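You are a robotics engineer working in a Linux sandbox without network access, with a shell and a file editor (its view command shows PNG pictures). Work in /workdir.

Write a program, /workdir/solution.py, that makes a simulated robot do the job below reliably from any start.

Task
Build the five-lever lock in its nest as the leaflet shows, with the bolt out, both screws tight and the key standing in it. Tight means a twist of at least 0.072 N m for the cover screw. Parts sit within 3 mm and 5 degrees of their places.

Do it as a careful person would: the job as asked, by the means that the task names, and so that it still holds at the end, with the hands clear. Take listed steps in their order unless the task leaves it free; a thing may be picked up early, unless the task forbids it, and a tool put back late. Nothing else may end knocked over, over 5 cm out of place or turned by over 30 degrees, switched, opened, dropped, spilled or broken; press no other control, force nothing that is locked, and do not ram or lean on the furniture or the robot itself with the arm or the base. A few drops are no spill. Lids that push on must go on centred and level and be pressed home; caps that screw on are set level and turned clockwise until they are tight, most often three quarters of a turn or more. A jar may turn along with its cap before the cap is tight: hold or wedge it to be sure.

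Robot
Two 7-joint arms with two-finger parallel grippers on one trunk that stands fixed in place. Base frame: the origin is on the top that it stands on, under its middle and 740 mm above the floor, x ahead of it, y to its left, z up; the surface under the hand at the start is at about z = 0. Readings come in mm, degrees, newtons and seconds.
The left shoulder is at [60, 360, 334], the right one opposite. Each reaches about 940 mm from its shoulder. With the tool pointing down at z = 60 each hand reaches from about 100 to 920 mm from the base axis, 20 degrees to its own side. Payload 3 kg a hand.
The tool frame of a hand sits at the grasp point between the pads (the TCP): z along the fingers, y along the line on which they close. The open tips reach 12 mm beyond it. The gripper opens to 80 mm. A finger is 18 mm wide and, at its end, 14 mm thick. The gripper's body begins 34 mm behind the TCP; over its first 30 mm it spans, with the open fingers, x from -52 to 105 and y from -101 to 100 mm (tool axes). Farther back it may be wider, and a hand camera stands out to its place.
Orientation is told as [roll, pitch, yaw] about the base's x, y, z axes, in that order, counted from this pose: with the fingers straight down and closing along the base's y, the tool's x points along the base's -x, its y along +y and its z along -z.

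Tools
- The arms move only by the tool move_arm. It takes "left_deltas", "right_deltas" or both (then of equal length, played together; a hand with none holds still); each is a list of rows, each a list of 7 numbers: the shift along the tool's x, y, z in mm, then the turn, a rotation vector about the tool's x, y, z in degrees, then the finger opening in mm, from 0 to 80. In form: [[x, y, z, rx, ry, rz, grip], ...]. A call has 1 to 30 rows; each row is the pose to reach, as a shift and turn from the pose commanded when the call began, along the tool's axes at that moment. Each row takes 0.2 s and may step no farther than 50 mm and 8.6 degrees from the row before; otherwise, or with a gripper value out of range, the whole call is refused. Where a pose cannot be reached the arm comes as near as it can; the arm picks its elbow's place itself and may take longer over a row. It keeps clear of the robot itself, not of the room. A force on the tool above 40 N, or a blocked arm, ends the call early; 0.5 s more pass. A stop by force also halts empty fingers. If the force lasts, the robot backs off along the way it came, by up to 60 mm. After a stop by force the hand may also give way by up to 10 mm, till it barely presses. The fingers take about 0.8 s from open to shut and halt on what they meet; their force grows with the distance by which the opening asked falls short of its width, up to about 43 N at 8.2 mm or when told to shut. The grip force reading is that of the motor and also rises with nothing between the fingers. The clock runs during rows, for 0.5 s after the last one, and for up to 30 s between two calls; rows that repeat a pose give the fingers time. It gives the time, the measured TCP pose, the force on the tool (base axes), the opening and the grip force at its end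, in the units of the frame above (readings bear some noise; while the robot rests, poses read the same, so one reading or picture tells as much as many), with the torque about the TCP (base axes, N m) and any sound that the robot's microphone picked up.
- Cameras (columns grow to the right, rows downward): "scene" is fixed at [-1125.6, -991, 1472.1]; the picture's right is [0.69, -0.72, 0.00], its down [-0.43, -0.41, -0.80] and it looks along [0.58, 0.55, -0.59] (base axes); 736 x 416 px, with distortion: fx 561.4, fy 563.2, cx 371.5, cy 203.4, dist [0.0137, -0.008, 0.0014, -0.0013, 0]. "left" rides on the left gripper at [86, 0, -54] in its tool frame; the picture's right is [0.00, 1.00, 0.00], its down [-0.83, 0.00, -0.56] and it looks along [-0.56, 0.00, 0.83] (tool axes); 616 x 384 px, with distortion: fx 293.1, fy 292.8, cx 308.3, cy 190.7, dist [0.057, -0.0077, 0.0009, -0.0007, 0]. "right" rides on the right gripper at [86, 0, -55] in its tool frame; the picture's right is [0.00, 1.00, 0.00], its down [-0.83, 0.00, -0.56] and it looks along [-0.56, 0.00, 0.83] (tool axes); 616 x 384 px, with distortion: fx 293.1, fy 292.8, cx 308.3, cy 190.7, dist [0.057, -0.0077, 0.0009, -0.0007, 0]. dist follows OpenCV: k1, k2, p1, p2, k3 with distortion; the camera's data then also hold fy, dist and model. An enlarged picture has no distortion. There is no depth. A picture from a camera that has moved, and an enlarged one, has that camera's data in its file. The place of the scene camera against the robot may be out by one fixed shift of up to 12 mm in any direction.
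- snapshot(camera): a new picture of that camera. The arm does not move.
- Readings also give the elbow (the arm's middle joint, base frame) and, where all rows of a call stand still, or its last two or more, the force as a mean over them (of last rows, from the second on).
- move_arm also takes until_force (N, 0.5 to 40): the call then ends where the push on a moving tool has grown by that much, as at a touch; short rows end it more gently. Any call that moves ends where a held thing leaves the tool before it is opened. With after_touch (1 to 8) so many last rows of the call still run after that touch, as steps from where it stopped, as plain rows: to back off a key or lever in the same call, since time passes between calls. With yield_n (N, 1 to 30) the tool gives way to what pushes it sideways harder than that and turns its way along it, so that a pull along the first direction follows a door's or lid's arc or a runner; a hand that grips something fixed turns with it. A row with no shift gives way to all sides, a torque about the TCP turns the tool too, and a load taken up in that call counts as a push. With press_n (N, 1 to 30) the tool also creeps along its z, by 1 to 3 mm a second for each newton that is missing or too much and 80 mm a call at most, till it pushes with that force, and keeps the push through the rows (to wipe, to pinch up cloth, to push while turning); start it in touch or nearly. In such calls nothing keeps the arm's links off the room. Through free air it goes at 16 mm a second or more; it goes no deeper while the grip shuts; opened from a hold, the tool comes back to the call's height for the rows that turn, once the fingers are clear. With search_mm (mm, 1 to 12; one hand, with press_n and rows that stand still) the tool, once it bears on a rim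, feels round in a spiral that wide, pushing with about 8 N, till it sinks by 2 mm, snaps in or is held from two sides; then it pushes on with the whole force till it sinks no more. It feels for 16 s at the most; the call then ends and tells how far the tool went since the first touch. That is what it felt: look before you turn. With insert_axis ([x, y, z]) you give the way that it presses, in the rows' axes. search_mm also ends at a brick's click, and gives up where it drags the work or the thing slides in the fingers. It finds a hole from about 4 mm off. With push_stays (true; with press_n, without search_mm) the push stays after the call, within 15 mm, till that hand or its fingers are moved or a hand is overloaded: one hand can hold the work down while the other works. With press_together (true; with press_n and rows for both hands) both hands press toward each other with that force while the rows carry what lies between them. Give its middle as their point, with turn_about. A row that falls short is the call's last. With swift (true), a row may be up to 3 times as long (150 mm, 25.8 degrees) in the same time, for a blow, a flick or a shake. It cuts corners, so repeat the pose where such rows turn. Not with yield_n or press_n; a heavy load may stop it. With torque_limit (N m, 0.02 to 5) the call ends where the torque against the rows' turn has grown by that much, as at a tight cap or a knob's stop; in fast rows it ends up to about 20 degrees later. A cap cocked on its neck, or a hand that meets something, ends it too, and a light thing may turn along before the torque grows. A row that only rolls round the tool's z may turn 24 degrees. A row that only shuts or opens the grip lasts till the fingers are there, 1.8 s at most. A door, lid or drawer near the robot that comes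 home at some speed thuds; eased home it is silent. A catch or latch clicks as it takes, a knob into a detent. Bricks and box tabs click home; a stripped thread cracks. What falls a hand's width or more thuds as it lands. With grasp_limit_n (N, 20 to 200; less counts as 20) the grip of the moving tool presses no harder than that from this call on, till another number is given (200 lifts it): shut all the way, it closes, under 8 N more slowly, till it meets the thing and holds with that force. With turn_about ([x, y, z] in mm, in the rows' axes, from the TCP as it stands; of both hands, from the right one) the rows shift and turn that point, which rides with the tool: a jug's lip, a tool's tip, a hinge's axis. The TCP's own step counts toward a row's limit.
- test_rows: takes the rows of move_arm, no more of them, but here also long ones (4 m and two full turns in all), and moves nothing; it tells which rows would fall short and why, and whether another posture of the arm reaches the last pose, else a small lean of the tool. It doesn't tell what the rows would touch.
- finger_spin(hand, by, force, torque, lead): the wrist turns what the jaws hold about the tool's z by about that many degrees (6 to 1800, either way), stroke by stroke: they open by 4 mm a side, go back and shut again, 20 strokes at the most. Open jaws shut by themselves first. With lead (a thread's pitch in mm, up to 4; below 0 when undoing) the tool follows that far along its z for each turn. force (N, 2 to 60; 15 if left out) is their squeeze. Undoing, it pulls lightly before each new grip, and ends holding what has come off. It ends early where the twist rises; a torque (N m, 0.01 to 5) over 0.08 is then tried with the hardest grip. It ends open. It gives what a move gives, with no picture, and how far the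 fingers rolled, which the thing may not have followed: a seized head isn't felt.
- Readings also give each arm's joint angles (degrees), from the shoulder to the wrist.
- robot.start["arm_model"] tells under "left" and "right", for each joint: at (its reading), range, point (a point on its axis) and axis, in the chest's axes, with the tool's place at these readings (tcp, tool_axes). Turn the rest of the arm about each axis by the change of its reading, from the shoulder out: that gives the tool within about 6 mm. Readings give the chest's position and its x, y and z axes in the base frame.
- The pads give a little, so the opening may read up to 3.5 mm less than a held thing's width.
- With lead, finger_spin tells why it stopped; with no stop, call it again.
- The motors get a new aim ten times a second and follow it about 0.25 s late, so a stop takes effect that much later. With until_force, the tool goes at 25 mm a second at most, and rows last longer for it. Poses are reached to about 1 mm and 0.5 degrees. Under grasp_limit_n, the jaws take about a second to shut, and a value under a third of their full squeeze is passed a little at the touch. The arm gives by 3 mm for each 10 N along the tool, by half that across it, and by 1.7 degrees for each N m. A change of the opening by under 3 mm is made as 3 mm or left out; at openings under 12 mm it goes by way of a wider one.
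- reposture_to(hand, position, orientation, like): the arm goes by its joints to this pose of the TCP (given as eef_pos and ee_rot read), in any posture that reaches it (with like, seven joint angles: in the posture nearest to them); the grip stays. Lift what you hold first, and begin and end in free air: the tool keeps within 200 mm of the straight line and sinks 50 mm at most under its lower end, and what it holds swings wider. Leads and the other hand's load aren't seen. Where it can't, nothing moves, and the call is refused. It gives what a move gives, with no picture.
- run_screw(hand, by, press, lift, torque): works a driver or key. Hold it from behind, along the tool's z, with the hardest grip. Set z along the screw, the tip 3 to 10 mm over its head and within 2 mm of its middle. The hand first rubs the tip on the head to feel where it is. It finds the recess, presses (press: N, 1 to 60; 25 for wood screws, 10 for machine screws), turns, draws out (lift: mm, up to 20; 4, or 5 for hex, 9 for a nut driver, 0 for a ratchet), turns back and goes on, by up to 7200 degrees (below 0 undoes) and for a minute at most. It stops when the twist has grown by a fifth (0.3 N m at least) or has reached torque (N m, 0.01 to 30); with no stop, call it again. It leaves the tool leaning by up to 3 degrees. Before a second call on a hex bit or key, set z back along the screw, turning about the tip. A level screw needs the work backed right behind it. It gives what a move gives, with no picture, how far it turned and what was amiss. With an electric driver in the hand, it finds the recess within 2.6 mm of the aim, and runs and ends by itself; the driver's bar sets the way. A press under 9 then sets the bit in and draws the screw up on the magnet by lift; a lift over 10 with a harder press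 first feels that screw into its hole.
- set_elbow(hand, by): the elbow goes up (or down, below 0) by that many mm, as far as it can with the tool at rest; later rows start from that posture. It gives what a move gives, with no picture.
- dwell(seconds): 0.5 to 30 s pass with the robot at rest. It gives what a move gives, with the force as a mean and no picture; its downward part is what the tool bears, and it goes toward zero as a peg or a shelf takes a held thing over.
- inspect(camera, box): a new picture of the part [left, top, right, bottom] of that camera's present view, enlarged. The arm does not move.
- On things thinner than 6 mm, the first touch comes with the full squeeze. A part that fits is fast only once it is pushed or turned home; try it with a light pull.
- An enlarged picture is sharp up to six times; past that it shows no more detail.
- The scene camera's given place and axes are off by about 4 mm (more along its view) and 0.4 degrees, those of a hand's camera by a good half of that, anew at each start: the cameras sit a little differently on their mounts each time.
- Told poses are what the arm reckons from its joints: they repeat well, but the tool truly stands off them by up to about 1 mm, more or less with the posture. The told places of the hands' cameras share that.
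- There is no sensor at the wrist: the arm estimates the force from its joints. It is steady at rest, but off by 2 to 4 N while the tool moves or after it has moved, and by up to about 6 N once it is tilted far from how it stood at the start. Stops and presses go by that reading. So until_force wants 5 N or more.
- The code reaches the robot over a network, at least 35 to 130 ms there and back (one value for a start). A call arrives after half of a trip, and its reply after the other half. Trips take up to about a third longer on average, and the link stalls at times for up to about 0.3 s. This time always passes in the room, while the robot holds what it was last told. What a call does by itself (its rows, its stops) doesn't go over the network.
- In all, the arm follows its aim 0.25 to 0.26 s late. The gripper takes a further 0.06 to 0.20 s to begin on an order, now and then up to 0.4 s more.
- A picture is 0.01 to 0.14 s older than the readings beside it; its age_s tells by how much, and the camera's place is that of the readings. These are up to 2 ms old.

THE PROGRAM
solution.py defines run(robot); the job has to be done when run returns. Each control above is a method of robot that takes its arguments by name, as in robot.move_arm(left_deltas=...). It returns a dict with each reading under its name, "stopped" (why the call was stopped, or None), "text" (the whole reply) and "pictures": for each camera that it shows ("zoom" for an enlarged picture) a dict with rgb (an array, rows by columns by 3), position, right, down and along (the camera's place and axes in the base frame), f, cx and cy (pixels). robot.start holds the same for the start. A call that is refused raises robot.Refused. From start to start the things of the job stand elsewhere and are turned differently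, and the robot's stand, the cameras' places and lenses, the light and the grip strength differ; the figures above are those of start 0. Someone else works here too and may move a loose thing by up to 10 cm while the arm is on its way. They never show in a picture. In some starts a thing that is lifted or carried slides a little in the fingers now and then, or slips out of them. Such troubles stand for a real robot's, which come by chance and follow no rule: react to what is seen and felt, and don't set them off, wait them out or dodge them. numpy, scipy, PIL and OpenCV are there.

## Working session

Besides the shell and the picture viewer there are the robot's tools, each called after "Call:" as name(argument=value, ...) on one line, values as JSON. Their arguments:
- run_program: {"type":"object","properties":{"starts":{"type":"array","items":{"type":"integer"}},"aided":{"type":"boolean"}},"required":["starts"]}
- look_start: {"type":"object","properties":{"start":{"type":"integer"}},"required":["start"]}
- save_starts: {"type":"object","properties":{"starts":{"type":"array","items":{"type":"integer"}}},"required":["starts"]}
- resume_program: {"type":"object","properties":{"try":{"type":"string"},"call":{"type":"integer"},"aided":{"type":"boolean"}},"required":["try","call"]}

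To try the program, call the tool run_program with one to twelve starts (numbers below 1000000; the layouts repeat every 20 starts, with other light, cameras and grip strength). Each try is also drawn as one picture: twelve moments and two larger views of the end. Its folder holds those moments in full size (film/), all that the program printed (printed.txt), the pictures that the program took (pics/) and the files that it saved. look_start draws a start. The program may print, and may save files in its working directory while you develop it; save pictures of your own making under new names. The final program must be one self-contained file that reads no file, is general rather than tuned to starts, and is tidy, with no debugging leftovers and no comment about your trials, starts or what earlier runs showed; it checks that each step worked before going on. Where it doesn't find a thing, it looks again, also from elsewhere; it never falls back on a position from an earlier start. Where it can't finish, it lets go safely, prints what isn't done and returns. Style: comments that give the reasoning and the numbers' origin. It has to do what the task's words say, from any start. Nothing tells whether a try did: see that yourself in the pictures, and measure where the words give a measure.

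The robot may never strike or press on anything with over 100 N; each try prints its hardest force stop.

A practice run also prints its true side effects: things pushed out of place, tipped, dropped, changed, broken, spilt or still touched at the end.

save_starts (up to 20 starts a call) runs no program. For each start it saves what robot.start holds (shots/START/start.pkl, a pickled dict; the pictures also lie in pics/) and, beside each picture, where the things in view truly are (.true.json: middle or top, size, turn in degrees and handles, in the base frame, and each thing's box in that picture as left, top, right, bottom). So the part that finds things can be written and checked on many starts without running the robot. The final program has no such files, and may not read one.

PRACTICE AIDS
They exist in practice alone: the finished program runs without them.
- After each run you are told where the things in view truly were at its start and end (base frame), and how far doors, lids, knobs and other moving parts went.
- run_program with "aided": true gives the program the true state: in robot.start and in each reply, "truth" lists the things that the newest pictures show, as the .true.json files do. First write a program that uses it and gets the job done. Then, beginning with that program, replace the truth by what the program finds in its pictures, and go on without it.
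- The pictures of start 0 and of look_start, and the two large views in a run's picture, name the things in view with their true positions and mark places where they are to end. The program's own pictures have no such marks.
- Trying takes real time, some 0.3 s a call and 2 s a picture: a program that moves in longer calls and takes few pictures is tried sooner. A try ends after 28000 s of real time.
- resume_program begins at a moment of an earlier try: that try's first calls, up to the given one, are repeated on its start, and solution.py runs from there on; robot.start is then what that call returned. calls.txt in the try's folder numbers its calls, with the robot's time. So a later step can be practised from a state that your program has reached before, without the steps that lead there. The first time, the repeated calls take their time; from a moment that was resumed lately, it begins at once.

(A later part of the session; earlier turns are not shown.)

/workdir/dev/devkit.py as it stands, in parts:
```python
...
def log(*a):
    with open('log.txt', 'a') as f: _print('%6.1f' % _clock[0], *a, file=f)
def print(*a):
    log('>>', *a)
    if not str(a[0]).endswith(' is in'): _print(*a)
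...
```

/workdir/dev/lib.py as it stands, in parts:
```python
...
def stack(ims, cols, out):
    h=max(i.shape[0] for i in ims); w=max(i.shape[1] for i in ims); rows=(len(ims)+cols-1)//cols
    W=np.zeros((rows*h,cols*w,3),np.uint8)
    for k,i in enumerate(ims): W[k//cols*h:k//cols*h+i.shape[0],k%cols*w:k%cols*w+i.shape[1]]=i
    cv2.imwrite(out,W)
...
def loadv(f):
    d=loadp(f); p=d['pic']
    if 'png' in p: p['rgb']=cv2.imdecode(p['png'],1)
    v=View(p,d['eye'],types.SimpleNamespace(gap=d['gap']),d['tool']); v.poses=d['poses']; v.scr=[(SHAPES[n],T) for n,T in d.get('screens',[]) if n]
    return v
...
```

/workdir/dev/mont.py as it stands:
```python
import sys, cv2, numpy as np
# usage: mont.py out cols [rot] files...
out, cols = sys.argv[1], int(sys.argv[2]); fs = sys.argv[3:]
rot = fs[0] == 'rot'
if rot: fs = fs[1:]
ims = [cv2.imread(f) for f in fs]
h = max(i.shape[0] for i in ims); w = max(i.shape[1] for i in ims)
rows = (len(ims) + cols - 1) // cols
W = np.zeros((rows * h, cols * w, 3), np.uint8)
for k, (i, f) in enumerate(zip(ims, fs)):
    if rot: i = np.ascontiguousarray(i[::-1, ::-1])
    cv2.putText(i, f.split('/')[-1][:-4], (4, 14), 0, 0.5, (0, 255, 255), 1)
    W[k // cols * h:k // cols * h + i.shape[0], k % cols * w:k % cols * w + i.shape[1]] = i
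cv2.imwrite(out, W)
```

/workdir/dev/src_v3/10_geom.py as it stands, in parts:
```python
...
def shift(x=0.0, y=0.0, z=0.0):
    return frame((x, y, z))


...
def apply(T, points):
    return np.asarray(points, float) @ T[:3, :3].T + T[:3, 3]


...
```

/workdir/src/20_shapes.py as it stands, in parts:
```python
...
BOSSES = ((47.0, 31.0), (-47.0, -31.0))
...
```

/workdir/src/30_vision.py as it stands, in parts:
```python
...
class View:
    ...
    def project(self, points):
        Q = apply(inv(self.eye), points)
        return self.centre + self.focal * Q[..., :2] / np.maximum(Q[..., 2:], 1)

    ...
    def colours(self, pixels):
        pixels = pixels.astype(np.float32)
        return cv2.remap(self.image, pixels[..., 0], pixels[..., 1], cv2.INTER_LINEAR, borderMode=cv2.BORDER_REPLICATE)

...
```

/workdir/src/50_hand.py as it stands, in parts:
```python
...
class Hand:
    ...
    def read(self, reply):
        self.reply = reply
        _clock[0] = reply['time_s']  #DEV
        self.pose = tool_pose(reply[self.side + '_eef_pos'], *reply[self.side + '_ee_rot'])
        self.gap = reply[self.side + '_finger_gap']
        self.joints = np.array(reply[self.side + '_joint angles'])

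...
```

```bash
cd /workdir && for r in 045_start22 045_start25 046_start100 046_start101 046_start103 046_start106 046_start110 047_start121 047_start124 047_start126 047_start129 047_start130; do echo "== $r"; python3 - $r <<'E'
import sys,re
L=open('runs/%s/log.txt'%sys.argv[1]).read().split('\n')
cur=[];first=False
for l in L:
    l=re.sub(r'\s+',' ',l).replace('[ ','[').replace(' ]',']')
    if ' peck ' in l: cur.append('%.1f'%float(l.split('off')[1].strip(' []').split()[2]))
    elif 'screw' in l and '_held' in l:
        if cur: print('   pecks',' '.join(cur)); cur=[]
    elif 'placed screw' in l or 'does not go into' in l or ('screw' in l and 'seated' in l):
        print('   pecks',' '.join(cur),'->',l[:90]); cur=[]
E
done 2>&1 | cut -c1-200 | head -90
```

```text
== 045_start22
   pecks 0.4 ->  382.8 placed screw 1 off [0.81 -0.53 -0.15 -0.04 -0.66 -5.08]
   pecks 3.6 0.6 ->  534.6 placed screw 2 off [-0.51 -1.43 -0.08 -0.64 -0.49 5.13]
== 045_start25
   pecks 0.6 ->  409.0 placed screw 1 off [0.09 0.41 0.06 0.15 -0.56 -2.48]
   pecks 0.5 ->  584.6 placed screw 2 off [-0.45 -0.03 0.09 -0.41 -0.51 -0.]
   pecks 0.1 ->  678.7 placed screw 2 off [-0.19 0.23 -0.07 0.05 -0.07 -2.59]
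== 046_start100
   pecks 4.0 -0.1 ->  384.9 placed screw 1 off [0.21 -0.19 -0.11 -0.28 -0.74 5.05]
   pecks 1.7 1.7 3.8
   pecks 3.8 1.8 3.8
   pecks 3.8 2.2 3.9 ->  577.4 >> the screw 2 does not go into its place
   pecks 3.4 3.4 3.3
   pecks 3.3 3.5 3.6
   pecks 3.8 3.5 3.5 ->  695.6 >> the screw 2 does not go into its place
   pecks 4.0 4.0 3.9
   pecks 4.4 4.5 4.1
   pecks 4.3 4.0 4.3 ->  810.3 >> the screw 2 does not go into its place
   pecks 4.6 4.5 4.1
   pecks 4.4 4.3 4.1
   pecks 4.1 4.2 4.0 ->  911.5 >> the screw 2 does not go into its place
   pecks 0.9 ->  978.2 placed screw 2 off [-0.1 0.12 0.11 -0.32 0.08 -2.63]
== 046_start101
   pecks 0.9 ->  362.9 placed screw 1 off [-0.15 -0.68 0.02 0.18 -0.86 -4.9]
== 046_start103
   pecks 0.3 ->  394.3 placed screw 1 off [0.77 -0.2 -0.02 -0.46 -0.19 0.12]
   pecks 0.4 ->  542.0 placed screw 2 off [-0.27 0.37 0.07 -0.35 -0.4 -4.6]
== 046_start106
== 046_start110
== 047_start121
   pecks 1.8 1.8 1.8 1.8 3.5 1.8 1.8
   pecks 1.7 1.7 1.7 3.5 3.6 1.6 1.8
   pecks 3.5 1.7 3.5 3.3 1.6 1.7 1.9 3.0 ->  512.2 >> the screw 1 does not go into its place
   pecks 1.0 0.9 0.9 3.5 3.4 3.2 3.0
   pecks 1.4 1.5 1.5 1.0 0.9 1.4 1.6
   pecks 1.2 3.5 3.9 0.8 0.9 1.3 3.7 ->  716.2 >> the screw 1 does not go into its place
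   pecks 1.6 3.8 3.8 1.1 1.5 1.4 3.7
   pecks 1.6 1.3 0.9 1.1 1.3 1.5 1.2
   pecks 0.9 1.3 3.6 0.9 1.4 1.3 1.3 ->  930.8 placed screw 1 off [0.33 0.01 -0.24 0.27 -0.52 0.04]
   pecks 3.7 3.7 1.8 3.7 3.5 1.9 2.1 1.6 1.8
   pecks 3.9 3.9 2.2 4.0 3.8 2.2 1.9 2.0 2.1
   pecks 3.8 3.6 2.1 3.5 3.5 2.3 2.1 2.1 3.5 -> 1271.7 >> the screw 2 does not go into its place
   pecks 3.7 4.0 3.8 3.7 3.8 3.9 3.7
   pecks 3.6 3.7 2.4 2.3 3.9 2.4 3.7 2.3 2.3
   pecks 3.9 4.0 2.6 2.4 4.3 2.6 2.8 2.5 2.5 -> 1528.0 >> the screw 2 does not go into its place
   pecks 1.9 3.9 3.9 3.8 2.1 2.0 3.8
   pecks 4.1 4.0 2.3 2.3 3.9 4.0 4.0 2.1 2.3
   pecks 2.0 3.8 3.7 1.9 1.8 1.9 2.1 -> 1764.3 >> the screw 2 does not go into its place
   pecks 3.7 3.9 1.4 1.5 1.3 3.9 1.3 1.5 1.4
   pecks 4.2 4.3 1.9 1.8 4.3 4.2 4.3 1.8 1.9
   pecks 3.8 3.9 1.6 1.2 3.9 1.6 1.7 1.7 1.8 -> 2016.6 >> the screw 2 does not go into its place
   pecks 3.7 3.9 1.3 3.6 1.3 3.5 3.9 1.3 1.4
   pecks 4.0 3.9 1.0 0.8 1.1 0.9 1.0 1.0 1.0
   pecks 4.3 4.1 1.0 4.4 3.6 4.2 0.6 0.8 0.8 -> 2280.7 placed screw 2 off [-0.53 0.19 0. 0.09 -0.64 4.56]
== 047_start124
   pecks 3.5 3.2 3.3 3.3 0.2 ->  462.2 placed screw 1 off [0.63 0.51 -0.13 0.69 -0.7 -4.81]
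   pecks 3.3 3.3 3.5 3.1 3.2 3.3 3.2
   pecks 0.2 ->  657.6 placed screw 2 off [1.11 -1.18 0.04 -0.13 -0.09 -2.65]
== 047_start126
   pecks -0.3 ->  447.9 placed screw 1 off [1.04 0.41 -0.14 -0.35 -0.68 -2.53]
   pecks 2.0 2.2 3.9 3.8 2.4 2.4 2.3
   pecks 2.6 2.7 4.1 2.5 2.5 2.5 2.5
   pecks 2.6 3.7 2.7 2.6 2.8 2.6 2.5 ->  791.3 >> the screw 2 does not go into its place
   pecks 1.0 3.6 3.4 1.2 0.9 1.2 3.1
   pecks 1.7 3.5 1.8 1.6 1.9 1.6 3.5
   pecks 3.6 3.8 2.1 1.8 3.8 3.7 1.9 2.0 2.1 -> 1081.1 >> the screw 2 does not go into its place
   pecks 2.1 3.6 3.3 3.5 2.0 2.0 2.1
   pecks 2.4 3.8 2.6 2.6 2.6 2.4 2.3
   pecks 2.9 4.1 2.8 3.8 3.8 3.9 3.8 -> 1311.0 >> the screw 2 does not go into its place
   pecks 1.4 1.5 1.4 1.5 3.5 1.6 3.7
   pecks 1.8 1.9 3.8 4.0 1.8 1.9 1.8
   pecks 1.8 1.5 1.6 3.8 3.7 1.6 1.7 -> 1539.7 >> the screw 2 does not go into its place
   pecks 0.5 -> 1634.4 placed screw 2 off [-0.39 0.48 -0.13 0.45 -0.19 4.56]
== 047_start129
   pecks 3.7 3.9 3.6 3.8 1.5 3.4 1.2 0.8 1.2 1.4 1.4
   pecks 0.1 ->  564.6 placed screw 1 off [0.04 0.66 -0.13 0.4 -0.76 2.6]
   pecks -0.9 ->  756.4 placed screw 2 off [-0.02 0.05 0.04 -0.4 -0.39 0.07]
== 047_start130
   pecks 0.2 ->  383.3 placed screw 1 off [0.06 -0.41 -0.11 -0.5 -0.25 -0.06]
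   pecks -1.5 ->  572.9 placed screw 2 off [-0.23 -0.18 -0.33 -0.24 -0.6 -0.06]
```

```bash
cd /workdir && sed -n 110,296p src/20_shapes.py
```

```text
            for p, before, after in zip(points, np.roll(normals, 1, 0), normals):
                smooth = before @ after > 0.6
                self.line((*p, z0), (*p, z1), (before * smooth, after * smooth))

    def lathe(self, profile, rings, n=24):
        """A turned body from (radius, z) pairs; rings lists the pairs that show as circles."""
        for (r0, z0), (r1, z1) in zip(profile, profile[1:]):
            self.solid(arc(0, 0, min(r0, r1)), z0, z1)
            for a in np.arange(n) * 2 * np.pi / n:
                faces = [((z1 - z0) * np.cos(b), (z1 - z0) * np.sin(b), r0 - r1) for b in (a - np.pi / n, a + np.pi / n)]
                self.line((r0 * np.cos(a), r0 * np.sin(a), z0), (r1 * np.cos(a), r1 * np.sin(a), z1), faces)
        for i in rings:
            self.loop(arc(0, 0, profile[i][0], n=n), profile[i][1])

    def ball(self):
        """Middle and radius of a ball round the whole."""
        points = np.concatenate([self.points] + [solid.corners for solid in self.solids])
        middle = (points.min(0) + points.max(0)) / 2
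        return middle, np.linalg.norm(points - middle, axis=1).max()

    def distance(self, points):
        return np.min([solid.distance(points) for solid in self.solids], 0)

    def hides(self, points, eye, inset):
        hidden = np.zeros(len(points), bool)
        for solid in self.solids:
            hidden |= solid.hides(points, eye, inset)
        return hidden

    def showing(self, eye, most=10000):
        """Indices of edge points that an eye at this place sees, thinned out to about so many."""
        sight = eye - self.points
        sight /= np.linalg.norm(sight, axis=1)[:, None]
        in_outline = np.einsum('nij,nj->ni', self.faces, sight).prod(1) <= 0
        end_on = np.abs((self.along * sight).sum(1)) > 0.97
        k = np.flatnonzero(in_outline & ~end_on)
        k = k[::1 + len(k) // most]
        return k[~self.hides(self.points[k], eye, 0.15)]


# The case's frame: origin on the bench under its middle, x from the bolt's opening toward the
# pivot, y away from the keyhole.
FLOOR, RIM, BOSS_TOP = 11.0, 32.4, 30.0
PIVOT = (34.0, 12.0)
KEYHOLE = (1.0, -19.0)
BOSSES = ((47.0, 31.0), (-47.0, -31.0))


def case_shape():
    s = Shape(1.5)
    outer = box(-58, 58, -42, 42, 3, 3)
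    inner = [(-58, 25.6), (-55, 25.6), (-55, 39), (55, 39), (55, -39), (-55, -39), (-55, -1.6), (-58, -1.6)]
    s.solid(outer, 0, FLOOR)
    s.prism(outer[:8] + inner + outer[8:], FLOOR, RIM, foot=False)
    s.loop(inner, FLOOR, closed=False)
    for x, y in BOSSES:
        s.prism(arc(x, y, 5), FLOOR, BOSS_TOP - 0.5, [arc(x, y, 2.35)], foot=False)
    s.prism(arc(*PIVOT, 3.5), FLOOR, 26.5, foot=False)
    s.prism(arc(*PIVOT, 1.65), 26.5, 29.75, foot=False)
    s.prism(keyhole(*KEYHOLE, 10.65, 7.95, 11) + keyhole(*KEYHOLE, 8.05, 5.1, 11)[::-1], FLOOR, 13.9, foot=False)
    return s


def corners(x, y):
    return list(itertools.product((-x, x), (-y, y)))


def nest_shape():
    """In the case's frame."""
    s = Shape(3.0)
    s.prism(box(-80, 80, -62.2, 62.2), 0, 8, foot=False)
    for sx, sy in corners(1, 1):
        corner = ((45, 42.3), (58.3, 42.3), (58.3, 30), (64.3, 30), (64.3, 48.3), (45, 48.3))
        s.solid([(sx * x, sy * y) for x, y in corner], 8, 16)
    s.fix(corners(73, 55), 8)
    return s


def rack_shape():
    s = Shape(3.0)
    s.prism(box(-155, 155, -42, 42), 0, 4, foot=False)
    for y in (-10.2, 19.9):
        s.prism(box(-140, 140, y - 3, y + 3), 4, 12, foot=False)
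    s.fix(corners(148, 35), 4)
    return s


def block_shape():
    s = Shape(1.5)
    s.prism(box(-57, 57, -18.5, 18.5), 0, 3.5, foot=False)
    s.prism(box(-42, 42, -18.5, 18.5), 3.5, 27, foot=False)
    for x in (-4, -30):
        s.loop(arc(x, 2, 2.5, n=8), 27)
    s.fix(corners(50.5, 11.7), 3.5)
    return s


def leaflet_shape():
    """An A3 sheet that leans back toward +x on a folded foot."""
    s = Shape(6.0)
    sheet = [(-96, -210, 0), (-96, 210, 0), (47, 210, 265), (47, -210, 265)]
    for a, b in zip(sheet, sheet[1:] + sheet[:1]):
        s.line(a, b)
    s.pose = turn(rx=90)
    s.solid([(-96, 0), (47, 265), (96, 0)], -210, 210)
    return s


def carton_shape():
    s = Shape(4.0)
    s.prism(box(-80, 80, -60, 60), 0, 90)
    return s


def post_shape(*stages):
    """A stack of cylinders, each given as (radius, top)."""
    s = Shape(30.0)
    for radius, top in stages:
        s.prism(arc(0, 0, radius), 0, top, foot=False)
    return s


def bolt_head_shape():
    s = Shape(1.0)
    s.prism(box(-57, -21.7, -13, 13, 0.8), 0, 18)
    return s


def bolt_shape():
    s = bolt_head_shape()
    s.prism(box(-21.7, 56.9, -11, 11), 0, 2.9, [arc(49.3, 0, 4.1, -90, 90, 4) + arc(36.4, 0, 4.1, 90, 270, 4)])
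    s.prism(box(2.2, 6.2, -2, 2), 2.9, 15.2)  # the stump
    s.loop(box(3.2, 5.2, -1, 1), 17.9)
    return s


def lever_shape(belly, gate):
    """Origin in the pivot hole.  The five differ in the belly's depth and the gate's place."""
    s = Shape(0.9)
    outline = ([(-54, 12), (-54, -12), (-40, -12), (-35.8, -12 - belly), (-27.8, -12 - belly), (-20.3, -12)]
               + arc(0, 0, 8, -72, 72, 6) + [(-20.1, 12)])
    window = [(-48.6, 5.9), (-48.6, -5.9), (-41.3, -5.9), (-41.3, gate - 2.25), (-35.6, gate - 2.25), (-35.6, -5.9),
              (-28.4, -5.9), (-28.4, 5.9), (-35.6, 5.9), (-35.6, gate + 2.25), (-41.3, gate + 2.25), (-41.3, 5.9)]
    s.prism(outline, 0, 2, [window, arc(0, 0, 4.15, n=8)], foot=False)
    s.loop(arc(*DOT, 7), 2)
    for side in (-1, 1):  # the spring
        s.loop([(x + 0.38 * side, y + 0.5 * side) for x, y in ((1.1, 7.6), (-8.2, 16.1), (-22.6, 25.1))], 1.7, False)
    return s


def curtain_shape():
    s = Shape(0.6)
    s.prism(keyhole(0, 0, 7.5, 4.6, 11.4) + keyhole(0, 0, 3.4, 2.1, 11.4)[::-1], 0, 18.5)
    return s


def cover_shape(s):
    """Add the cover to the shape s."""
    x, y = KEYHOLE
    s.prism(box(-54.55, 54.55, -38.6, 38.6, 1.5), 0, 2.4, [arc(*b, 3.0, n=8) for b in BOSSES])
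    s.prism(arc(x, y, 8.4, 0, 180, 8) + arc(x, y - 8.1, 8.4, 180, 360, 8), 2.4, 14.3, [keyhole(x, y, 3.42, 2.05, 11.7)])
    s.prism(box(-40.2, 4.0, 11.95, 24.1), 2.3, 2.4, foot=False)  # the label
    return s


def shut_case_shape():
    s = case_shape()
    s.pose = shift(z=BOSS_TOP)
    return cover_shape(s)


def screw_shape(shank=True):
    """An M5 x 12 pan head screw; origin under the head, z from the tip toward the head."""
    s = Shape(0.5)
    if shank:
        s.lathe([(1.75, -12), (2.45, -10.8), (2.45, 0)], [0])
    s.lathe([(4.6, 0), (4.6, 3.0), (3.4, 4.2)], [0, 1, 2])
    return s


def key_shape():
    """Origin at the tip, z up the shaft, the bit toward -y as in the keyhole."""
    s = Shape(0.7)
    s.lathe([(1.9, 0), (2.9, 1.5), (2.9, 52.3)], [0, 1])
    s.pose = turn(ry=-90)  # from here on, x runs up the shaft
    cuts = [(3.9 + 2.32 * (i + end), -depth) for i, depth in enumerate((9.7, 7.3, 8.9, 10.5, 8.1)) for end in (0, 1)]
```

```bash
cd /workdir && cat dev/lib.py | head -60; ls runs/047_start121 | grep -E "^0(5[0-9]|6[0-9]).*jpg" | tr '\n' ' '; grep -E "placed cover|cover q" runs/047_start1{21,24,26,29,30}/log.txt runs/04[56]*/log.txt | grep placed | sed 's/  */ /g' | cut -c6-140
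```

```text
import sys,glob,pickle,os,time,json
for f in sorted(glob.glob('/workdir/src/[1-7]*.py')): exec(compile(open(f).read(),f,'exec'))
_clock=[0]
def log(*a): print(*a)
def keep(*a): pass
def keep_all(*a): pass
def show(*a): pass
def mishap(h,p,o): return p,o
import types
SHAPES={k:v for k,v in [*globals().items(),*LEVERS.items()] if isinstance(v,Shape)}
def loadp(f): return pickle.load(open(f,'rb'))
def overlay(view, items, S=2):
    im=cv2.resize(view.rgb[...,::-1],None,fx=S,fy=S,interpolation=cv2.INTER_CUBIC)
    for it in items:
        shape,T=it[:2]; col=it[2] if len(it)>2 else (0,255,0)
        k=view.visible(shape,T, it[3] if len(it)>3 else ())
        for u,v in view.project(apply(T,shape.points[k])):
            cv2.circle(im,(int(round(((u+.5)*S-.5)*16)),int(round(((v+.5)*S-.5)*16))),14,col,-1,cv2.LINE_AA,4)
    return im
def stack(ims, cols, out):
    h=max(i.shape[0] for i in ims); w=max(i.shape[1] for i in ims); rows=(len(ims)+cols-1)//cols
    W=np.zeros((rows*h,cols*w,3),np.uint8)
    for k,i in enumerate(ims): W[k//cols*h:k//cols*h+i.shape[0],k%cols*w:k%cols*w+i.shape[1]]=i
    cv2.imwrite(out,W)
np.set_printoptions(precision=2,suppress=True,linewidth=160)

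def loadv(f):
    d=loadp(f); p=d['pic']
    if 'png' in p: p['rgb']=cv2.imdecode(p['png'],1)
    v=View(p,d['eye'],types.SimpleNamespace(gap=d['gap']),d['tool']); v.poses=d['poses']; v.scr=[(SHAPES[n],T) for n,T in d.get('screens',[]) if n]
    return v
def truth_of(s):
    out={}
    for f in sorted(glob.glob(f'/workdir/shots/{s%20}/pics/*.true.json')):
        tr=json.load(open(f)); tr=tr if isinstance(tr,list) else tr.get('things',tr)
        for t in tr: out[(t['name'],tuple(t['centre']))]=t
    return list(out.values())

def pano(tiles, full):
    """offline stand-in for Hand.panorama"""
    f=2*full.focal; c=(full.centre+.5)*2-.5; size=full.size*2
    rgb=cv2.resize(full.rgb,tuple(size),interpolation=cv2.INTER_CUBIC)
    for t in tiles:
        k=f/t.focal; M=np.array([[k,0,c[0]-k*t.centre[0]],[0,k,c[1]-k*t.centre[1]]])
        cv2.warpAffine(t.rgb,M,tuple(size),rgb,cv2.INTER_LINEAR,cv2.BORDER_TRANSPARENT)
    v=View(dict(rgb=rgb,f=f,cx=c[0],cy=c[1]),full.eye,full.hand,full.tool)
    return v
def survey_of(s):
    fs=sorted(glob.glob(f'/workdir/runs/037_start{s}/0*.pkl')); V=[loadv(f) for f in fs]
    return V[0],V[1],pano(V[3:7],V[2]),pano(V[8:12],V[7])
050_case.jpg 051_curtain_held.jpg 052_curtain.jpg 053_cover.jpg 054_cover_stereo.jpg 055_case.jpg 056_cover_held.jpg 057_cover.jpg 058_screw_1.jpg 059_screw_1_stereo.jpg 060_case_first.jpg 061_case.jpg 062_screw_1_held.jpg 063_case_first.jpg 064_case.jpg 065_screw_1_held.jpg 066_case_first.jpg 067_case.jpg 068_screw_1_held.jpg 069_round_screw_1.jpg 047_start121/log.txt: 348.0 placed cover off [-0.54 -0.11 -0.18 0.23 -0.02 -0.07]
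047_start124/log.txt: 392.1 placed cover off [ 0.15 -0.04 0.26 0.71 0.17 0.23]
047_start126/log.txt: 407.3 placed cover off [-0.37 -0.21 0.57 0.33 -0.83 -0.07]
047_start129/log.txt: 413.4 placed cover off [ 0.57 -0.28 -0.18 0.46 0.24 -0.07]
047_start130/log.txt: 338.0 placed cover off [ 0.07 -0.16 -0.37 0.13 0.16 -0.1 ]
045_start22/log.txt: 345.0 placed cover off [ 0.03 -0.26 -0.01 0.06 0.02 -0.22]
045_start25/log.txt: 347.4 placed cover off [ 0.13 -0.98 0.3 -0.62 -0.58 -0.09]
046_start100/log.txt: 348.0 placed cover off [-0.26 -0.07 0.06 0.49 -0.09 -0.05]
046_start101/log.txt: 318.8 placed cover off [ 0.93 0.1 0.51 -0.08 -1.22 0.03]
046_start103/log.txt: 274.9 placed cover off [ 0.18 -0.04 0.33 0.11 0.16 0.09]
046_start109/log.txt: 380.3 placed cover off [-0.28 0.58 -0.1 0.5 0.04 -0.19]
```

```bash
cd /workdir && cat > dev/h1.py <<'E'
exec(open('dev/lib.py').read())
# rectified crops round both screw holes in the pictures taken after the cover went on
rows=[]
for r in sys.argv[1:]:
    fs=sorted(glob.glob(f'runs/{r}/*.pkl'))
    i=[k for k,f in enumerate(fs) if f.endswith('_cover.pkl')][-1]
    use=[fs[i]]+[f for f in fs[i:] if '_case' in f][:2]
    for f in use:
        v=loadv(f); n,T=v.poses[0]
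        if n=='COVER': T=T@shift(z=-30)
        for b in BOSSES:
            x,y=np.mgrid[-9:9:0.08,-9:9:0.08]
            P=apply(T,np.dstack([x+b[0],y+b[1],0*x+32.4]))
            im=np.clip(v.colours(v.project(P))*1.8,0,255).astype(np.uint8)[...,::-1].copy()
            cv2.putText(im,r[9:]+' '+os.path.basename(f)[:3],(2,12),0,0.45,(0,255,255))
            rows.append(im)
stack(rows,6,'/tmp/h1.png')
E
python dev/h1.py 047_start121 047_start126 047_start130 046_start100
```

```text
(no output)
```

View /tmp/h1.png

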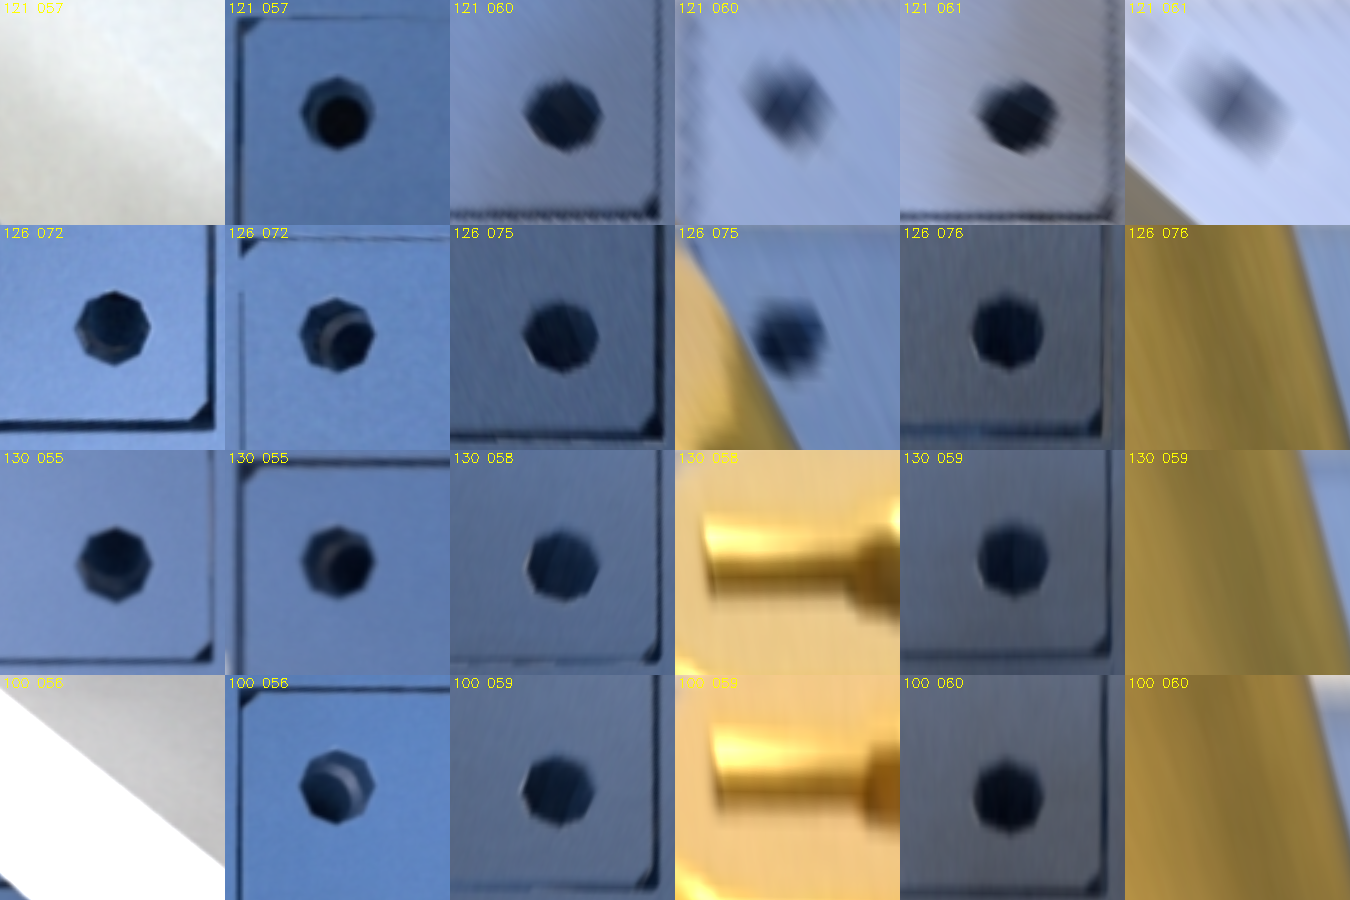

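```bash
cd /workdir && for r in 045_start22 045_start25 046_start103 046_start100 047_start121 047_start126 047_start129 047_start130; do echo "== $r"; awk '/===== key/{f=1} f' runs/$r/log.txt | grep -E "plan key|key_held|seat|placed|_key q|foretold|>>" | sed -e 's/  */ /g; s/\[ /[/g; s/ \]/]/g' | cut -c1-170; done; python dev/mont.py /tmp/m.png 3 runs/047_start124/{099,102,105}_key_held.jpg runs/047_start124/106_key.jpg runs/047_start130/*key_held.jpg runs/047_start129/*key_held.jpg
```

```text
== 045_start22
 645.2 plan key left hold (0, 0, 63.1) pitch 0 yaw -90 -> -90 lean 0 cost 0.9 room 24.7 25.3 
 655.7 plan key left hold (0, 0, 63.1) pitch 10 yaw -90 -> -90 lean 10 cost 1.6 room 24.6 25.4 
 655.7 plan key left hold (0, 0, 63.1) pitch -10 yaw -90 -> -90 lean 10 cost 1.8 room 25.2 25.4 
 655.7 plan key left hold (0, 0, 63.1) pitch -20 yaw -91 -> -90 lean 20 cost 2.8 room 26.2 25.3 
 664.7 087_key q 0.93 [266.46 -323.8 3.18 1.43 -1.65 -89.95] score 0.44
 680.2 091_key_held q 0.88 [285.21 45.13 51.48 0.44 -1.36 -90.65] change [-0.32 -0.02 -1.79 0.46 -0.74 0.95] slid q 0.88 [-0.32 -0.02 -1.79 0.46 -0.74 0.95]
 688.7 seat off [0.45 -0.36 -0.12]
 691.7 092_key q 0.95 [284.12 46.4 11.17 0.14 -0.25 -88.61] score 0.45
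 691.7 placed key off [-0.28 0.02 0.07 0.1 -0.37 1.34]
 691.7 >> the key is in
== 045_start25
 786.7 plan key left hold (0, 0, 63.1) pitch -10 yaw -90 -> -90 lean 9 cost 1.4 room 25.5 25.5 
 786.7 plan key left hold (0, 0, 63.1) pitch 0 yaw -90 -> -90 lean 1 cost 1.7 room 25.5 25.3 
 786.7 plan key left hold (0, 0, 63.1) pitch -20 yaw -91 -> -90 lean 19 cost 2.3 room 25.5 25.4 
 786.7 plan key left hold (0, 0, 63.1) pitch -30 yaw -91 -> -90 lean 29 cost 2.9 room 25.4 25.3 
 786.7 plan key left hold (0, 0, 63.1) pitch 10 yaw -90 -> -90 lean 11 cost 4.4 room 25.5 25.3 
 786.7 plan key left hold (0, 0, 63.1) pitch -20 yaw -81 -> -80 lean 33 cost 5.3 room 22.0 17.7 
 796.7 107_key q 0.96 [266.37 -372.49 2.97 1.57 -1.38 -90.05] score 0.44
 812.1 111_key_held q 0.90 [285.39 -2.65 51.38 1.58 -1.37 -90.47] change [-0.78 0.04 -0.24 0.25 0.33 1.85] slid q 0.90 [-0.78 0.04 -0.24 0.25 0.33 1.85]
 819.3 seat off [0.42 -0.49 -0.07]
 822.5 112_key q 0.94 [283.22 -2.63 11.62 2.18 -1.24 -88.52] score 0.40
 822.5 placed key off [-0.09 0.23 0.35 2.07 0.21 1.34]
 822.5 >> the key is in
== 046_start103
 647.2 plan key left hold (0, 0, 63.1) pitch 0 yaw -90 -> -90 lean 1 cost 0.9 room 30.0 25.3 
 658.6 plan key left hold (0, 0, 63.1) pitch 10 yaw -90 -> -90 lean 11 cost 1.2 room 30.0 25.4 
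 668.6 099_key q 0.94 [266.45 -272.77 3.06 1.2 -1.5 -89.91] score 0.38
 685.0 103_key_held q 0.95 [284.66 95.89 51.11 1.19 -0.46 -90.48] change [-0.02 0.07 0.04 -0.21 0.18 0.59] slid q 0.95 [-0.06 0.04 0.95 -0.2 0.52 0.62]
 692.6 seat off [0.24 -0.2 0.42]
 695.6 104_key q 0.97 [283.52 97.23 11.35 -0.19 -0.24 -89.97] score 0.39
 695.6 placed key off [0.23 -0.16 0.34 -0.4 -0.49 0.14]
 695.6 >> the key is in
 700.3 placed bolt off [0.96 0.17 2.3 0.04 -0.3 -0.42]
 700.3 >> the bolt does not look seated
 700.3 >> not done: bolt
== 046_start100
1085.6 plan key left hold (0, 0, 63.1) pitch 0 yaw -90 -> -90 lean 0 cost 3.9 room 1.7 31.0 
1095.4 plan key left hold (0, 0, 63.1) pitch 0 yaw -90 -> -91 lean 23 cost 3.9 room 21.8 22.0 
1108.8 147_key q 0.95 [215.8 -273.19 3.27 1.32 -1.53 -89.88] score 0.39
1124.9 151_key_held q 0.92 [236.66 95.2 52.19 2.51 -1.49 -90.76] change [0.71 0.05 0.84 -1.23 0.59 2.21] slid q 0.92 [0.71 0.05 0.84 -1.23 0.59 2.21]
1133.6 seat off [0.55 -0.24 -0.69]
1136.5 152_key q 0.36 [233.37 99.09 11.03 0.34 1.26 -91.28] score 0.19
1136.5 >> the key does not look seated
1143.8 154_key q 0.98 [233.21 97.36 9.83 -0.02 0.67 -89.43] score 0.61
1146.4 plan key left hold (0, 0, 63.1) pitch 10 yaw -90 -> -90 lean 0 cost 0.5 room 30.0 31.0 
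1151.8 157_key q 0.52 [238.89 96.81 11. -0.42 -0.24 -82.38] score 0.27
1153.1 >> the key is not where it was
1157.7 160_key q 0.96 [232.78 97.51 7.79 0.34 -0.3 90.61] score 0.63
1160.5 plan key right hold (0, 0, 63.1) pitch 20 yaw 90 -> -91 lean 0 cost 4.9 room 13.8 31.0 
1181.4 163_key q 0.79 [234.93 95.11 11.11 -0.99 -0.81 90.14] score 0.38
1201.9 167_key_held q 0.74 [236.7 98.88 236.88 0.37 0.94 -90.11] change [-0.8 0.09 0.02 0.42 0.45 0.03] slid q 0.79 [-0.95 0.1 2.18 0.16 0.47 -0.11]
1210.1 seat off [-0.29 0.29 -0.76]
1213.1 >> the key does not look seated
1224.4 170_key q 0.52 [190.71 93.55 28.31 9.77 10.42 4.39] score 0.38
1224.4 171_key q 0.42 [200.54 84.23 25.03 0.15 -1.15 178.87] score 0.37
1224.4 172_key q 0.46 [200.6 84.04 24.39 0.52 -0.84 178.83] score 0.36
1224.4 173_key q 0.44 [197.89 124.55 27.75 -2.71 21.54 -177.04] score 0.38
1224.4 175_key q 0.52 [198.43 124.59 27.43 -1.24 21.43 -175.96] score 0.39
1224.4 176_key q 0.44 [197.43 72.38 24.57 -14.05 -0. 8.04] score 0.35
1224.4 177_key q 0.43 [200.75 124.03 24.36 13.59 1.38 -9.93] score 0.37
1224.4 178_key q 0.42 [199.69 86.08 26.9 -17.52 10.97 -171.71] score 0.35
1249.6 184_key q 0.54 [222.65 200.34 4.38 0.5 -1.15 -90.08] score 0.35
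1249.6 185_key q 0.55 [222.24 200.32 4.04 0.17 -0.86 -90.06] score 0.34
1249.6 186_key q 0.32 [291.35 169.96 1.55 -0.47 0.19 -170.71] score 0.21
1249.6 187_key q 0.29 [252.09 153.46 27.06 -6.33 -61.27 -21.62] score 0.21
1262.0 191_key q 0.28 [259.85 40.35 5.2 7.18 -90.62 10.12] score 0.17
1262.0 192_key q 0.30 [208.78 75.12 3.89 37.52 -55.6 76.03] score 0.21
1262.0 193_key q 0.26 [223.02 43.89 8.3 -60.21 61.79 59.98] score 0.24
1262.0 194_key q 0.26 [226.88 45.02 4.88 -61.44 60.15 63.04] score 0.24
1270.9 196_key q 0.94 [280.48 222.28 30.74 -0.64 0.84 0.23] score 0.37
1276.4 plan key right hold (0, 0, 63.1) pitch -20 yaw 179 -> 89 lean 0 cost 3.2 room 20.5 31.0 
1292.8 198_key q 0.11 [268.63 217.65 4.24 -1.73 0.95 -11.51] score 0.03
1292.8 >> the key is not where it was
1300.3 200_key q 0.44 [291.02 200.67 27.76 -15.53 -1.64 100.11] score 0.27
1300.3 201_key q 0.46 [291.24 199.91 23.67 -15.47 -0.7 102.25] score 0.24
1300.3 202_key q 0.55 [247.57 162.14 26.85 -12.72 -8.68 -89.38] score 0.23
1300.3 203_key q 0.60 [247.07 161.59 23.94 -9.18 -11.6 -87.63] score 0.28
1300.3 205_key q 0.45 [273.63 132.06 24.29 0.04 0.77 7.18] score 0.49
1300.3 206_key q 0.35 [201.28 126.3 4.82 -6.72 13.07 2.22] score 0.39
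1300.3 207_key q 0.40 [207.65 146.65 6.2 18.17 -13.7 177.09] score 0.33
1300.3 208_key q 0.44 [201.69 156.01 3.78 -4.73 14.01 -2.05] score 0.26
1315.7 214_key q 0.45 [204.22 119.89 28.61 -44.67 -49.28 -82.24] score 0.24
1315.7 215_key q 0.31 [298.1 170.25 4.85 20.71 7.15 -175.45] score 0.22
1315.7 216_key q 0.30 [258.62 148.7 5.55 -14.05 -89.99 -13.12] score 0.23
1315.7 217_key q 0.33 [206.72 153.72 4.39 5.21 64.48 15.26] score 0.29
1342.0 220_key q 0.49 [304.3 171.24 25.94 -3.51 0.34 179.68] score 0.27
1342.0 221_key q 0.50 [304.39 170.26 27.02 -3.61 1.83 179.23] score 0.26
1342.0 222_key q 0.87 [280.08 222.92 14.91 -0.73 0.87 -0.94] score 0.36
1348.7 plan key right hold (0, 0, 63.1) pitch -20 yaw 178 -> 89 lean 0 cost 3.9 room 18.4 31.0 
1366.1 224_key q 0.16 [279.79 206.72 -2.09 -3.68 1.4 -6.87] score 0.06
1366.1 >> the key is not where it was
1373.8 226_key q 0.63 [244.11 161.22 26.35 -11.45 -9.61 -88.21] score 0.29
1373.8 227_key q 0.37 [242.9 165.96 26.87 -11.81 9.24 84.41] score 0.26
1373.8 228_key q 0.85 [242.46 157. 31.04 -9.13 13.59 88.95] score 0.39
1377.9 plan key right hold (0, 0, 63.1) pitch 30 yaw 90 -> -91 lean 0 cost 5.6 room 21.5 31.0 
1385.5 foretold [86. 42. -15. 87. 3. 81. -18.] [61. 43. 17. 86. -16. 83. -6.]
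1385.5 231_key q 0.43 [235.26 142.43 -0.16 -8.78 12.17 86.14] score 0.18
1385.5 >> the key is not where it was
1390.5 233_key q 0.70 [235.86 157.64 28.58 -0.95 0.04 -90.21] score 0.43
1390.5 234_key q 0.70 [236.43 157.63 27.51 -0.53 -0.37 -90.2] score 0.39
1390.5 235_key q 0.73 [236.44 157.6 27.98 -0.42 0.53 89.45] score 0.40
1390.5 236_key q 0.43 [199.76 117.06 6.89 -18.95 -10.27 -172.92] score 0.35
1402.5 242_key q 0.27 [222.81 60.2 10.22 -84.63 73.14 91.2] score 0.26
1402.5 243_key q 0.25 [255.41 146.58 29.6 -15.15 -88.31 -18.21] score 0.22
1402.5 244_key q 0.30 [210.03 146.23 2.77 -10.7 86.82 -1.05] score 0.29
1402.5 245_key q 0.35 [198.8 160.79 35.26 23.34 86.41 26.] score 0.31
1424.2 247_key q 0.61 [278.68 243.95 27.88 30.5 1.92 2.11] score 0.33
1424.2 248_key q 0.54 [304.71 169.39 3.16 3.26 -0.31 -179.42] score 0.26
1424.2 249_key q 0.55 [303.96 170.21 26.76 -3.35 -1.53 179.02] score 0.27
1424.2 250_key q 0.49 [299.57 180.8 26.61 28.76 -3.26 3.57] score 0.28
1432.8 plan key left hold (0, 0, 63.1) pitch 40 yaw 0 -> -91 lean 0 cost 4.1 room 6.6 31.0 
1437.4 252_key q 0.25 [266.82 211.79 12.66 -0.78 0.48 -10.41] score 0.07
1437.4 >> the key is not where it was
1439.8 254_key q 0.63 [308.69 180.81 25.99 1.75 -15.21 -84.] score 0.38
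1439.8 255_key q 0.38 [282.12 176.05 25.89 -0.22 -13.93 -73.69] score 0.30
1439.8 256_key q 0.29 [244.14 167.34 26.32 -11.12 -10.72 -98.85] score 0.22
1439.8 257_key q 0.66 [245.11 162.43 26.77 -10.84 -10.11 -87.9] score 0.33
1449.8 261_key q 0.29 [283.29 170.95 3.74 -0.41 0.37 -165.79] score 0.21
1449.8 262_key q 0.42 [212.89 113.13 27.09 -48.93 -67.92 -68.33] score 0.28
1449.8 263_key q 0.30 [212.01 142.28 8.99 -25.65 87.31 1.38] score 0.26
1449.8 264_key q 0.33 [210.17 147.64 4.64 -10.05 88.29 -0.56] score 0.26
1463.0 267_key q 0.95 [279.6 222.18 32.99 -0.65 1.71 0.01] score 0.33
1469.0 plan key right hold (0, 0, 63.1) pitch -20 yaw 179 -> 89 lean 0 cost 4.6 room 25.5 31.0 
1488.0 269_key q 0.18 [266.44 218.62 14.82 -4.28 0.96 -8.04] score 0.06
1488.0 >> the key is not where it was
1495.8 271_key q 0.62 [243.89 161.37 25.67 -11.3 -9.48 -88.09] score 0.26
1495.8 272_key q 0.54 [244.74 160.13 23.84 -10.81 11.22 91.09] score 0.25
1495.8 273_key q 0.48 [304.09 207.54 3.4 -15.1 12.32 178.56] score 0.23
1495.8 274_key q 0.49 [268.82 169.01 26. -8.3 11.45 93.49] score 0.26
1495.8 276_key q 0.72 [274.3 124.61 27.3 -15.47 0.68 -0.37] score 0.47
1495.8 277_key q 0.36 [200.96 126.63 5.05 -6.04 13.13 2.06] score 0.38
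1495.8 278_key q 0.38 [203.15 126.18 6.11 -18.39 -9.62 -170.27] score 0.35
1495.8 279_key q 0.37 [195.54 103.26 6.27 -37.64 -27.02 -172.9] score 0.33
1511.5 285_key q 0.32 [200.59 157.68 30. 10.61 88.83 10.59] score 0.31
1511.5 286_key q 0.28 [255.1 146.71 28.75 -15.39 -89.93 -16.71] score 0.22
1511.5 287_key q 0.42 [212.1 116.41 24.24 -38.13 -56.86 -77.22] score 0.25
1511.5 288_key q 0.35 [218.51 114.42 26.9 -72.86 50.22 89.27] score 0.23
1537.9 291_key q 0.61 [279.98 223.14 12.58 -0.42 0.83 0.05] score 0.36
1537.9 292_key q 0.43 [298.45 178.94 2.32 -2.46 -47.67 173.31] score 0.27
1537.9 293_key q 0.54 [303.78 170.06 26.18 -3.02 -1.4 178.91] score 0.25
1537.9 294_key q 0.29 [292.83 59.04 0.67 -0.74 -0.93 64.16] score 0.19
1545.5 plan key right hold (0, 0, 63.1) pitch -20 yaw 180 -> 89 lean 0 cost 5.3 room 19.5 31.0 
1563.7 296_key q 0.14 [270.96 210.56 2.64 -0.03 1.5 -0.92] score 0.04
1563.7 >> the key is not where it was
1571.2 298_key q 0.45 [276.82 214.61 27.41 -28.71 5.35 9.7] score 0.25
1571.2 299_key q 0.38 [277.11 215. 26.48 -3.36 -19.13 -171.54] score 0.31
1571.2 300_key q 0.88 [242.46 157.5 33.09 -9.27 13.88 89.05] score 0.41
1579.8 304_key q 0.40 [214.35 115.8 5.14 -37.22 -55.42 -75.37] score 0.24
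1579.8 305_key q 0.29 [258.07 148.82 6.17 -13.85 -87.93 -13.67] score 0.22
1579.8 306_key q 0.34 [216.28 110.39 33.81 -81.05 68.57 84.09] score 0.23
1579.8 307_key q 0.32 [199.71 160.59 32.59 22.82 86.65 25.51] score 0.31
1604.4 310_key q 0.47 [310.95 171.81 22.95 1.38 0.23 -177.4] score 0.27
1604.4 311_key q 0.53 [277.86 243.59 9.13 29.99 5.45 -10.35] score 0.27
1604.4 312_key q 0.54 [305.28 168.45 4.9 -3.35 -1.9 178.58] score 0.27
1604.4 313_key q 0.22 [287.08 117.36 4.68 -57.11 -57.92 -108.85] score 0.22
1618.6 318_key q 0.40 [218.57 496.39 26.11 0.28 0.41 -78.16] score 0.30
1618.6 319_key q 0.30 [286.31 499.04 40.52 -7.28 -98.15 5.64] score 0.23
1618.6 320_key q 0.30 [289.45 505.03 13.92 26.65 -92.23 -20.36] score 0.22
1618.6 321_key q 0.33 [224.48 499.91 3.55 0.4 0.33 -80.28] score 0.30
1634.8 324_key q 0.60 [297.29 503. 26.77 15.44 -3.63 -89.87] score 0.33
1634.8 325_key q 0.30 [277.07 433.75 6.78 -53.24 -61.19 -107.25] score 0.19
1634.8 326_key q 0.49 [293.6 505.54 4.26 -3.23 -13.96 82.82] score 0.23
1634.8 327_key q 0.47 [300.4 499.36 4.05 4. 20.13 -165.38] score 0.30
1655.3 332_key q 0.29 [220.07 -185.32 26.32 0.5 -0.12 16.92] score 0.30
1655.3 333_key q 0.33 [184.9 76.27 26.17 53.45 46.3 -53.05] score 0.18
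1655.3 334_key q 0.30 [260.99 1.9 47.21 -37.61 -94.96 8.57] score 0.16
1655.3 335_key q 0.25 [219.47 39.37 31.25 -72.18 -78.66 -86.42] score 0.21
1668.3 337_key q 0.47 [311.61 67.23 29.94 52.32 -40.46 88.03] score 0.24
1668.3 338_key q 0.26 [290.7 83.53 25.83 86. -59.71 83.78] score 0.23
1668.3 339_key q 0.43 [310.92 67.61 27.63 52.55 -40.68 87.59] score 0.24
1668.3 340_key q 0.28 [322.95 87.58 26.33 74.05 69.76 -77.17] score 0.22
1692.6 344_key q 0.64 [204.54 -291.55 2.74 1.36 0.33 -90.19] score 0.43
1692.6 345_key q 0.58 [204.16 -207.99 26.14 10.62 9.94 -89.75] score 0.44
1692.6 346_key q 0.61 [203.18 -288.01 26.31 1.37 0.38 -89.68] score 0.32
1692.6 347_key q 0.58 [204.05 -208.05 26.27 10.83 9.71 -89.8] score 0.39
1708.6 353_key q 0.48 [373.45 -203.39 26.2 13.77 0.05 16.89] score 0.36
1708.6 354_key q 0.53 [377.41 -212.8 24.22 -13.23 1.05 11.99] score 0.31
1708.6 355_key q 0.24 [358.92 -137.47 23.86 70.65 86.73 -49.7] score 0.18
1708.6 356_key q 0.26 [351.04 -147.03 29.89 88.93 -28.35 61.62] score 0.15
1717.2 >> the key was not found
1717.2 >> the key could not be put in
1717.2 >> not done: key
== 047_start121
2382.7 plan key left hold (0, 0, 63.1) pitch 0 yaw -90 -> -90 lean 0 cost 0.5 room 30.0 25.3 
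2392.8 235_key q 0.93 [267.6 -273.75 3.25 1.08 -1.56 -90.13] score 0.25
2407.9 239_key_held q 0.93 [283.57 96.99 50.56 -0.41 0.44 -89.95] change [0.28 0.08 0.04 0.04 -0.08 -0.57] slid q 0.92 [0.26 0.07 0.6 -0. 0.22 -0.6]
2416.6 seat off [0.06 -0.57 0.35]
2419.5 240_key q 0.98 [284.69 95.98 11.72 -0.38 -0.54 -89.98] score 0.44
2419.5 placed key off [-0.06 0.28 0.51 0.08 -0.5 0.05]
2419.5 >> the key is in
== 047_start126
1735.0 plan key left hold (0, 0, 63.1) pitch 0 yaw -90 -> -90 lean 0 cost 0.5 room 24.6 25.3 
1735.0 plan key left hold (0, 0, 63.1) pitch 10 yaw -90 -> -90 lean 10 cost 1.2 room 24.4 25.4 
1735.0 plan key left hold (0, 0, 63.1) pitch -10 yaw -90 -> -90 lean 10 cost 1.4 room 24.8 25.4 
1735.0 plan key left hold (0, 0, 63.1) pitch -20 yaw -91 -> -90 lean 20 cost 2.6 room 25.7 25.3 
1741.9 195_key q 0.92 [266.73 -322.83 3.01 1.43 -1.4 -90.23] score 0.47
1756.1 foretold [-73. 10. 138. 169. 48. 3. -73.] [2. -17. 69. 164. 82. 22. -96.]
1758.1 199_key_held q 0.91 [283.36 47.11 49.91 0.32 0.37 -90.66] change [0.3 0.08 0.02 0.64 0.17 0.09] slid q 0.91 [0.29 0.07 0.28 0.72 0.36 0.11]
1767.6 seat off [-0.09 0.28 0.04]
1770.5 200_key q 0.96 [283.37 47. 10.71 0.02 0.1 -89.46] score 0.45
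1770.5 placed key off [0.33 -0.28 -0.45 -0.1 0.09 0.58]
1770.5 >> the key is in
== 047_start129
 862.6 plan key left hold (0, 0, 63.1) pitch 20 yaw -90 -> -90 lean 21 cost 1.5 room 30.0 25.3 
 874.1 plan key left hold (0, 0, 63.1) pitch 10 yaw -90 -> -90 lean 11 cost 1.6 room 30.0 25.3 
 882.7 foretold [46. 44. 33. 90. -28. 64. -1.] [37. 50. 46. 89. -40. 69. 4.]
 882.7 118_key q 0.94 [264.98 -222.99 2.99 0.33 -0.14 -89.92] score 0.26
 898.2 122_key_held q 0.93 [285.12 146.58 50. 1.06 -0.99 -90.24] change [-0.1 0.04 0.03 -0.97 -0.18 0.9] slid q 0.93 [-0.13 0.05 0.71 -1. 0.08 0.86]
 905.0 seat off [-0.18 -0.22 0.4]
 907.9 123_key q 0.98 [283.9 147.4 10.32 0.28 0.11 -90.2] score 0.39
 907.9 placed key off [-0.17 -0.32 -0.81 -0.01 0.39 0.1]
 907.9 >> the key is in
== 047_start130
 676.4 plan key left hold (0, 0, 63.1) pitch -10 yaw -90 -> -90 lean 10 cost 1.9 room 25.1 25.5 
 688.6 plan key left hold (0, 0, 63.1) pitch 0 yaw -90 -> -90 lean 0 cost 2.3 room 25.1 25.3 
 688.6 plan key left hold (0, 0, 63.1) pitch -20 yaw -91 -> -90 lean 20 cost 2.8 room 25.0 25.4 
 688.6 plan key left hold (0, 0, 63.1) pitch -30 yaw -91 -> -90 lean 30 cost 3.4 room 25.0 25.3 
 688.6 plan key left hold (0, 0, 63.1) pitch 10 yaw -90 -> -90 lean 10 cost 5.0 room 25.0 25.3 
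 688.6 plan key left hold (0, 0, 63.1) pitch -20 yaw -81 -> -81 lean 34 cost 5.8 room 25.0 17.7 
 701.8 foretold [55. 46. 21. 86. 23. 42. -33.] [34. 58. 50. 86. -14. 41. -12.]
 701.8 094_key q 0.91 [266.86 -372.55 2.58 1.57 -1.54 -89.84] score 0.42
 717.5 098_key_held q 0.87 [284.75 -4.93 49.31 -0.09 -0.93 -90.33] change [0.35 0.02 0.03 0.44 -0.16 0.34] slid q 0.88 [0.33 0.01 0.48 0.71 0.32 0.45]
 725.6 seat off [0.37 0.53 -0.15]
 728.8 099_key q 0.93 [283.29 -2.38 10.81 1.6 -1.1 -88.23] score 0.43
 728.8 placed key off [0.06 0.15 0.01 1.52 0.03 1.8]
 728.8 >> the key is in
```

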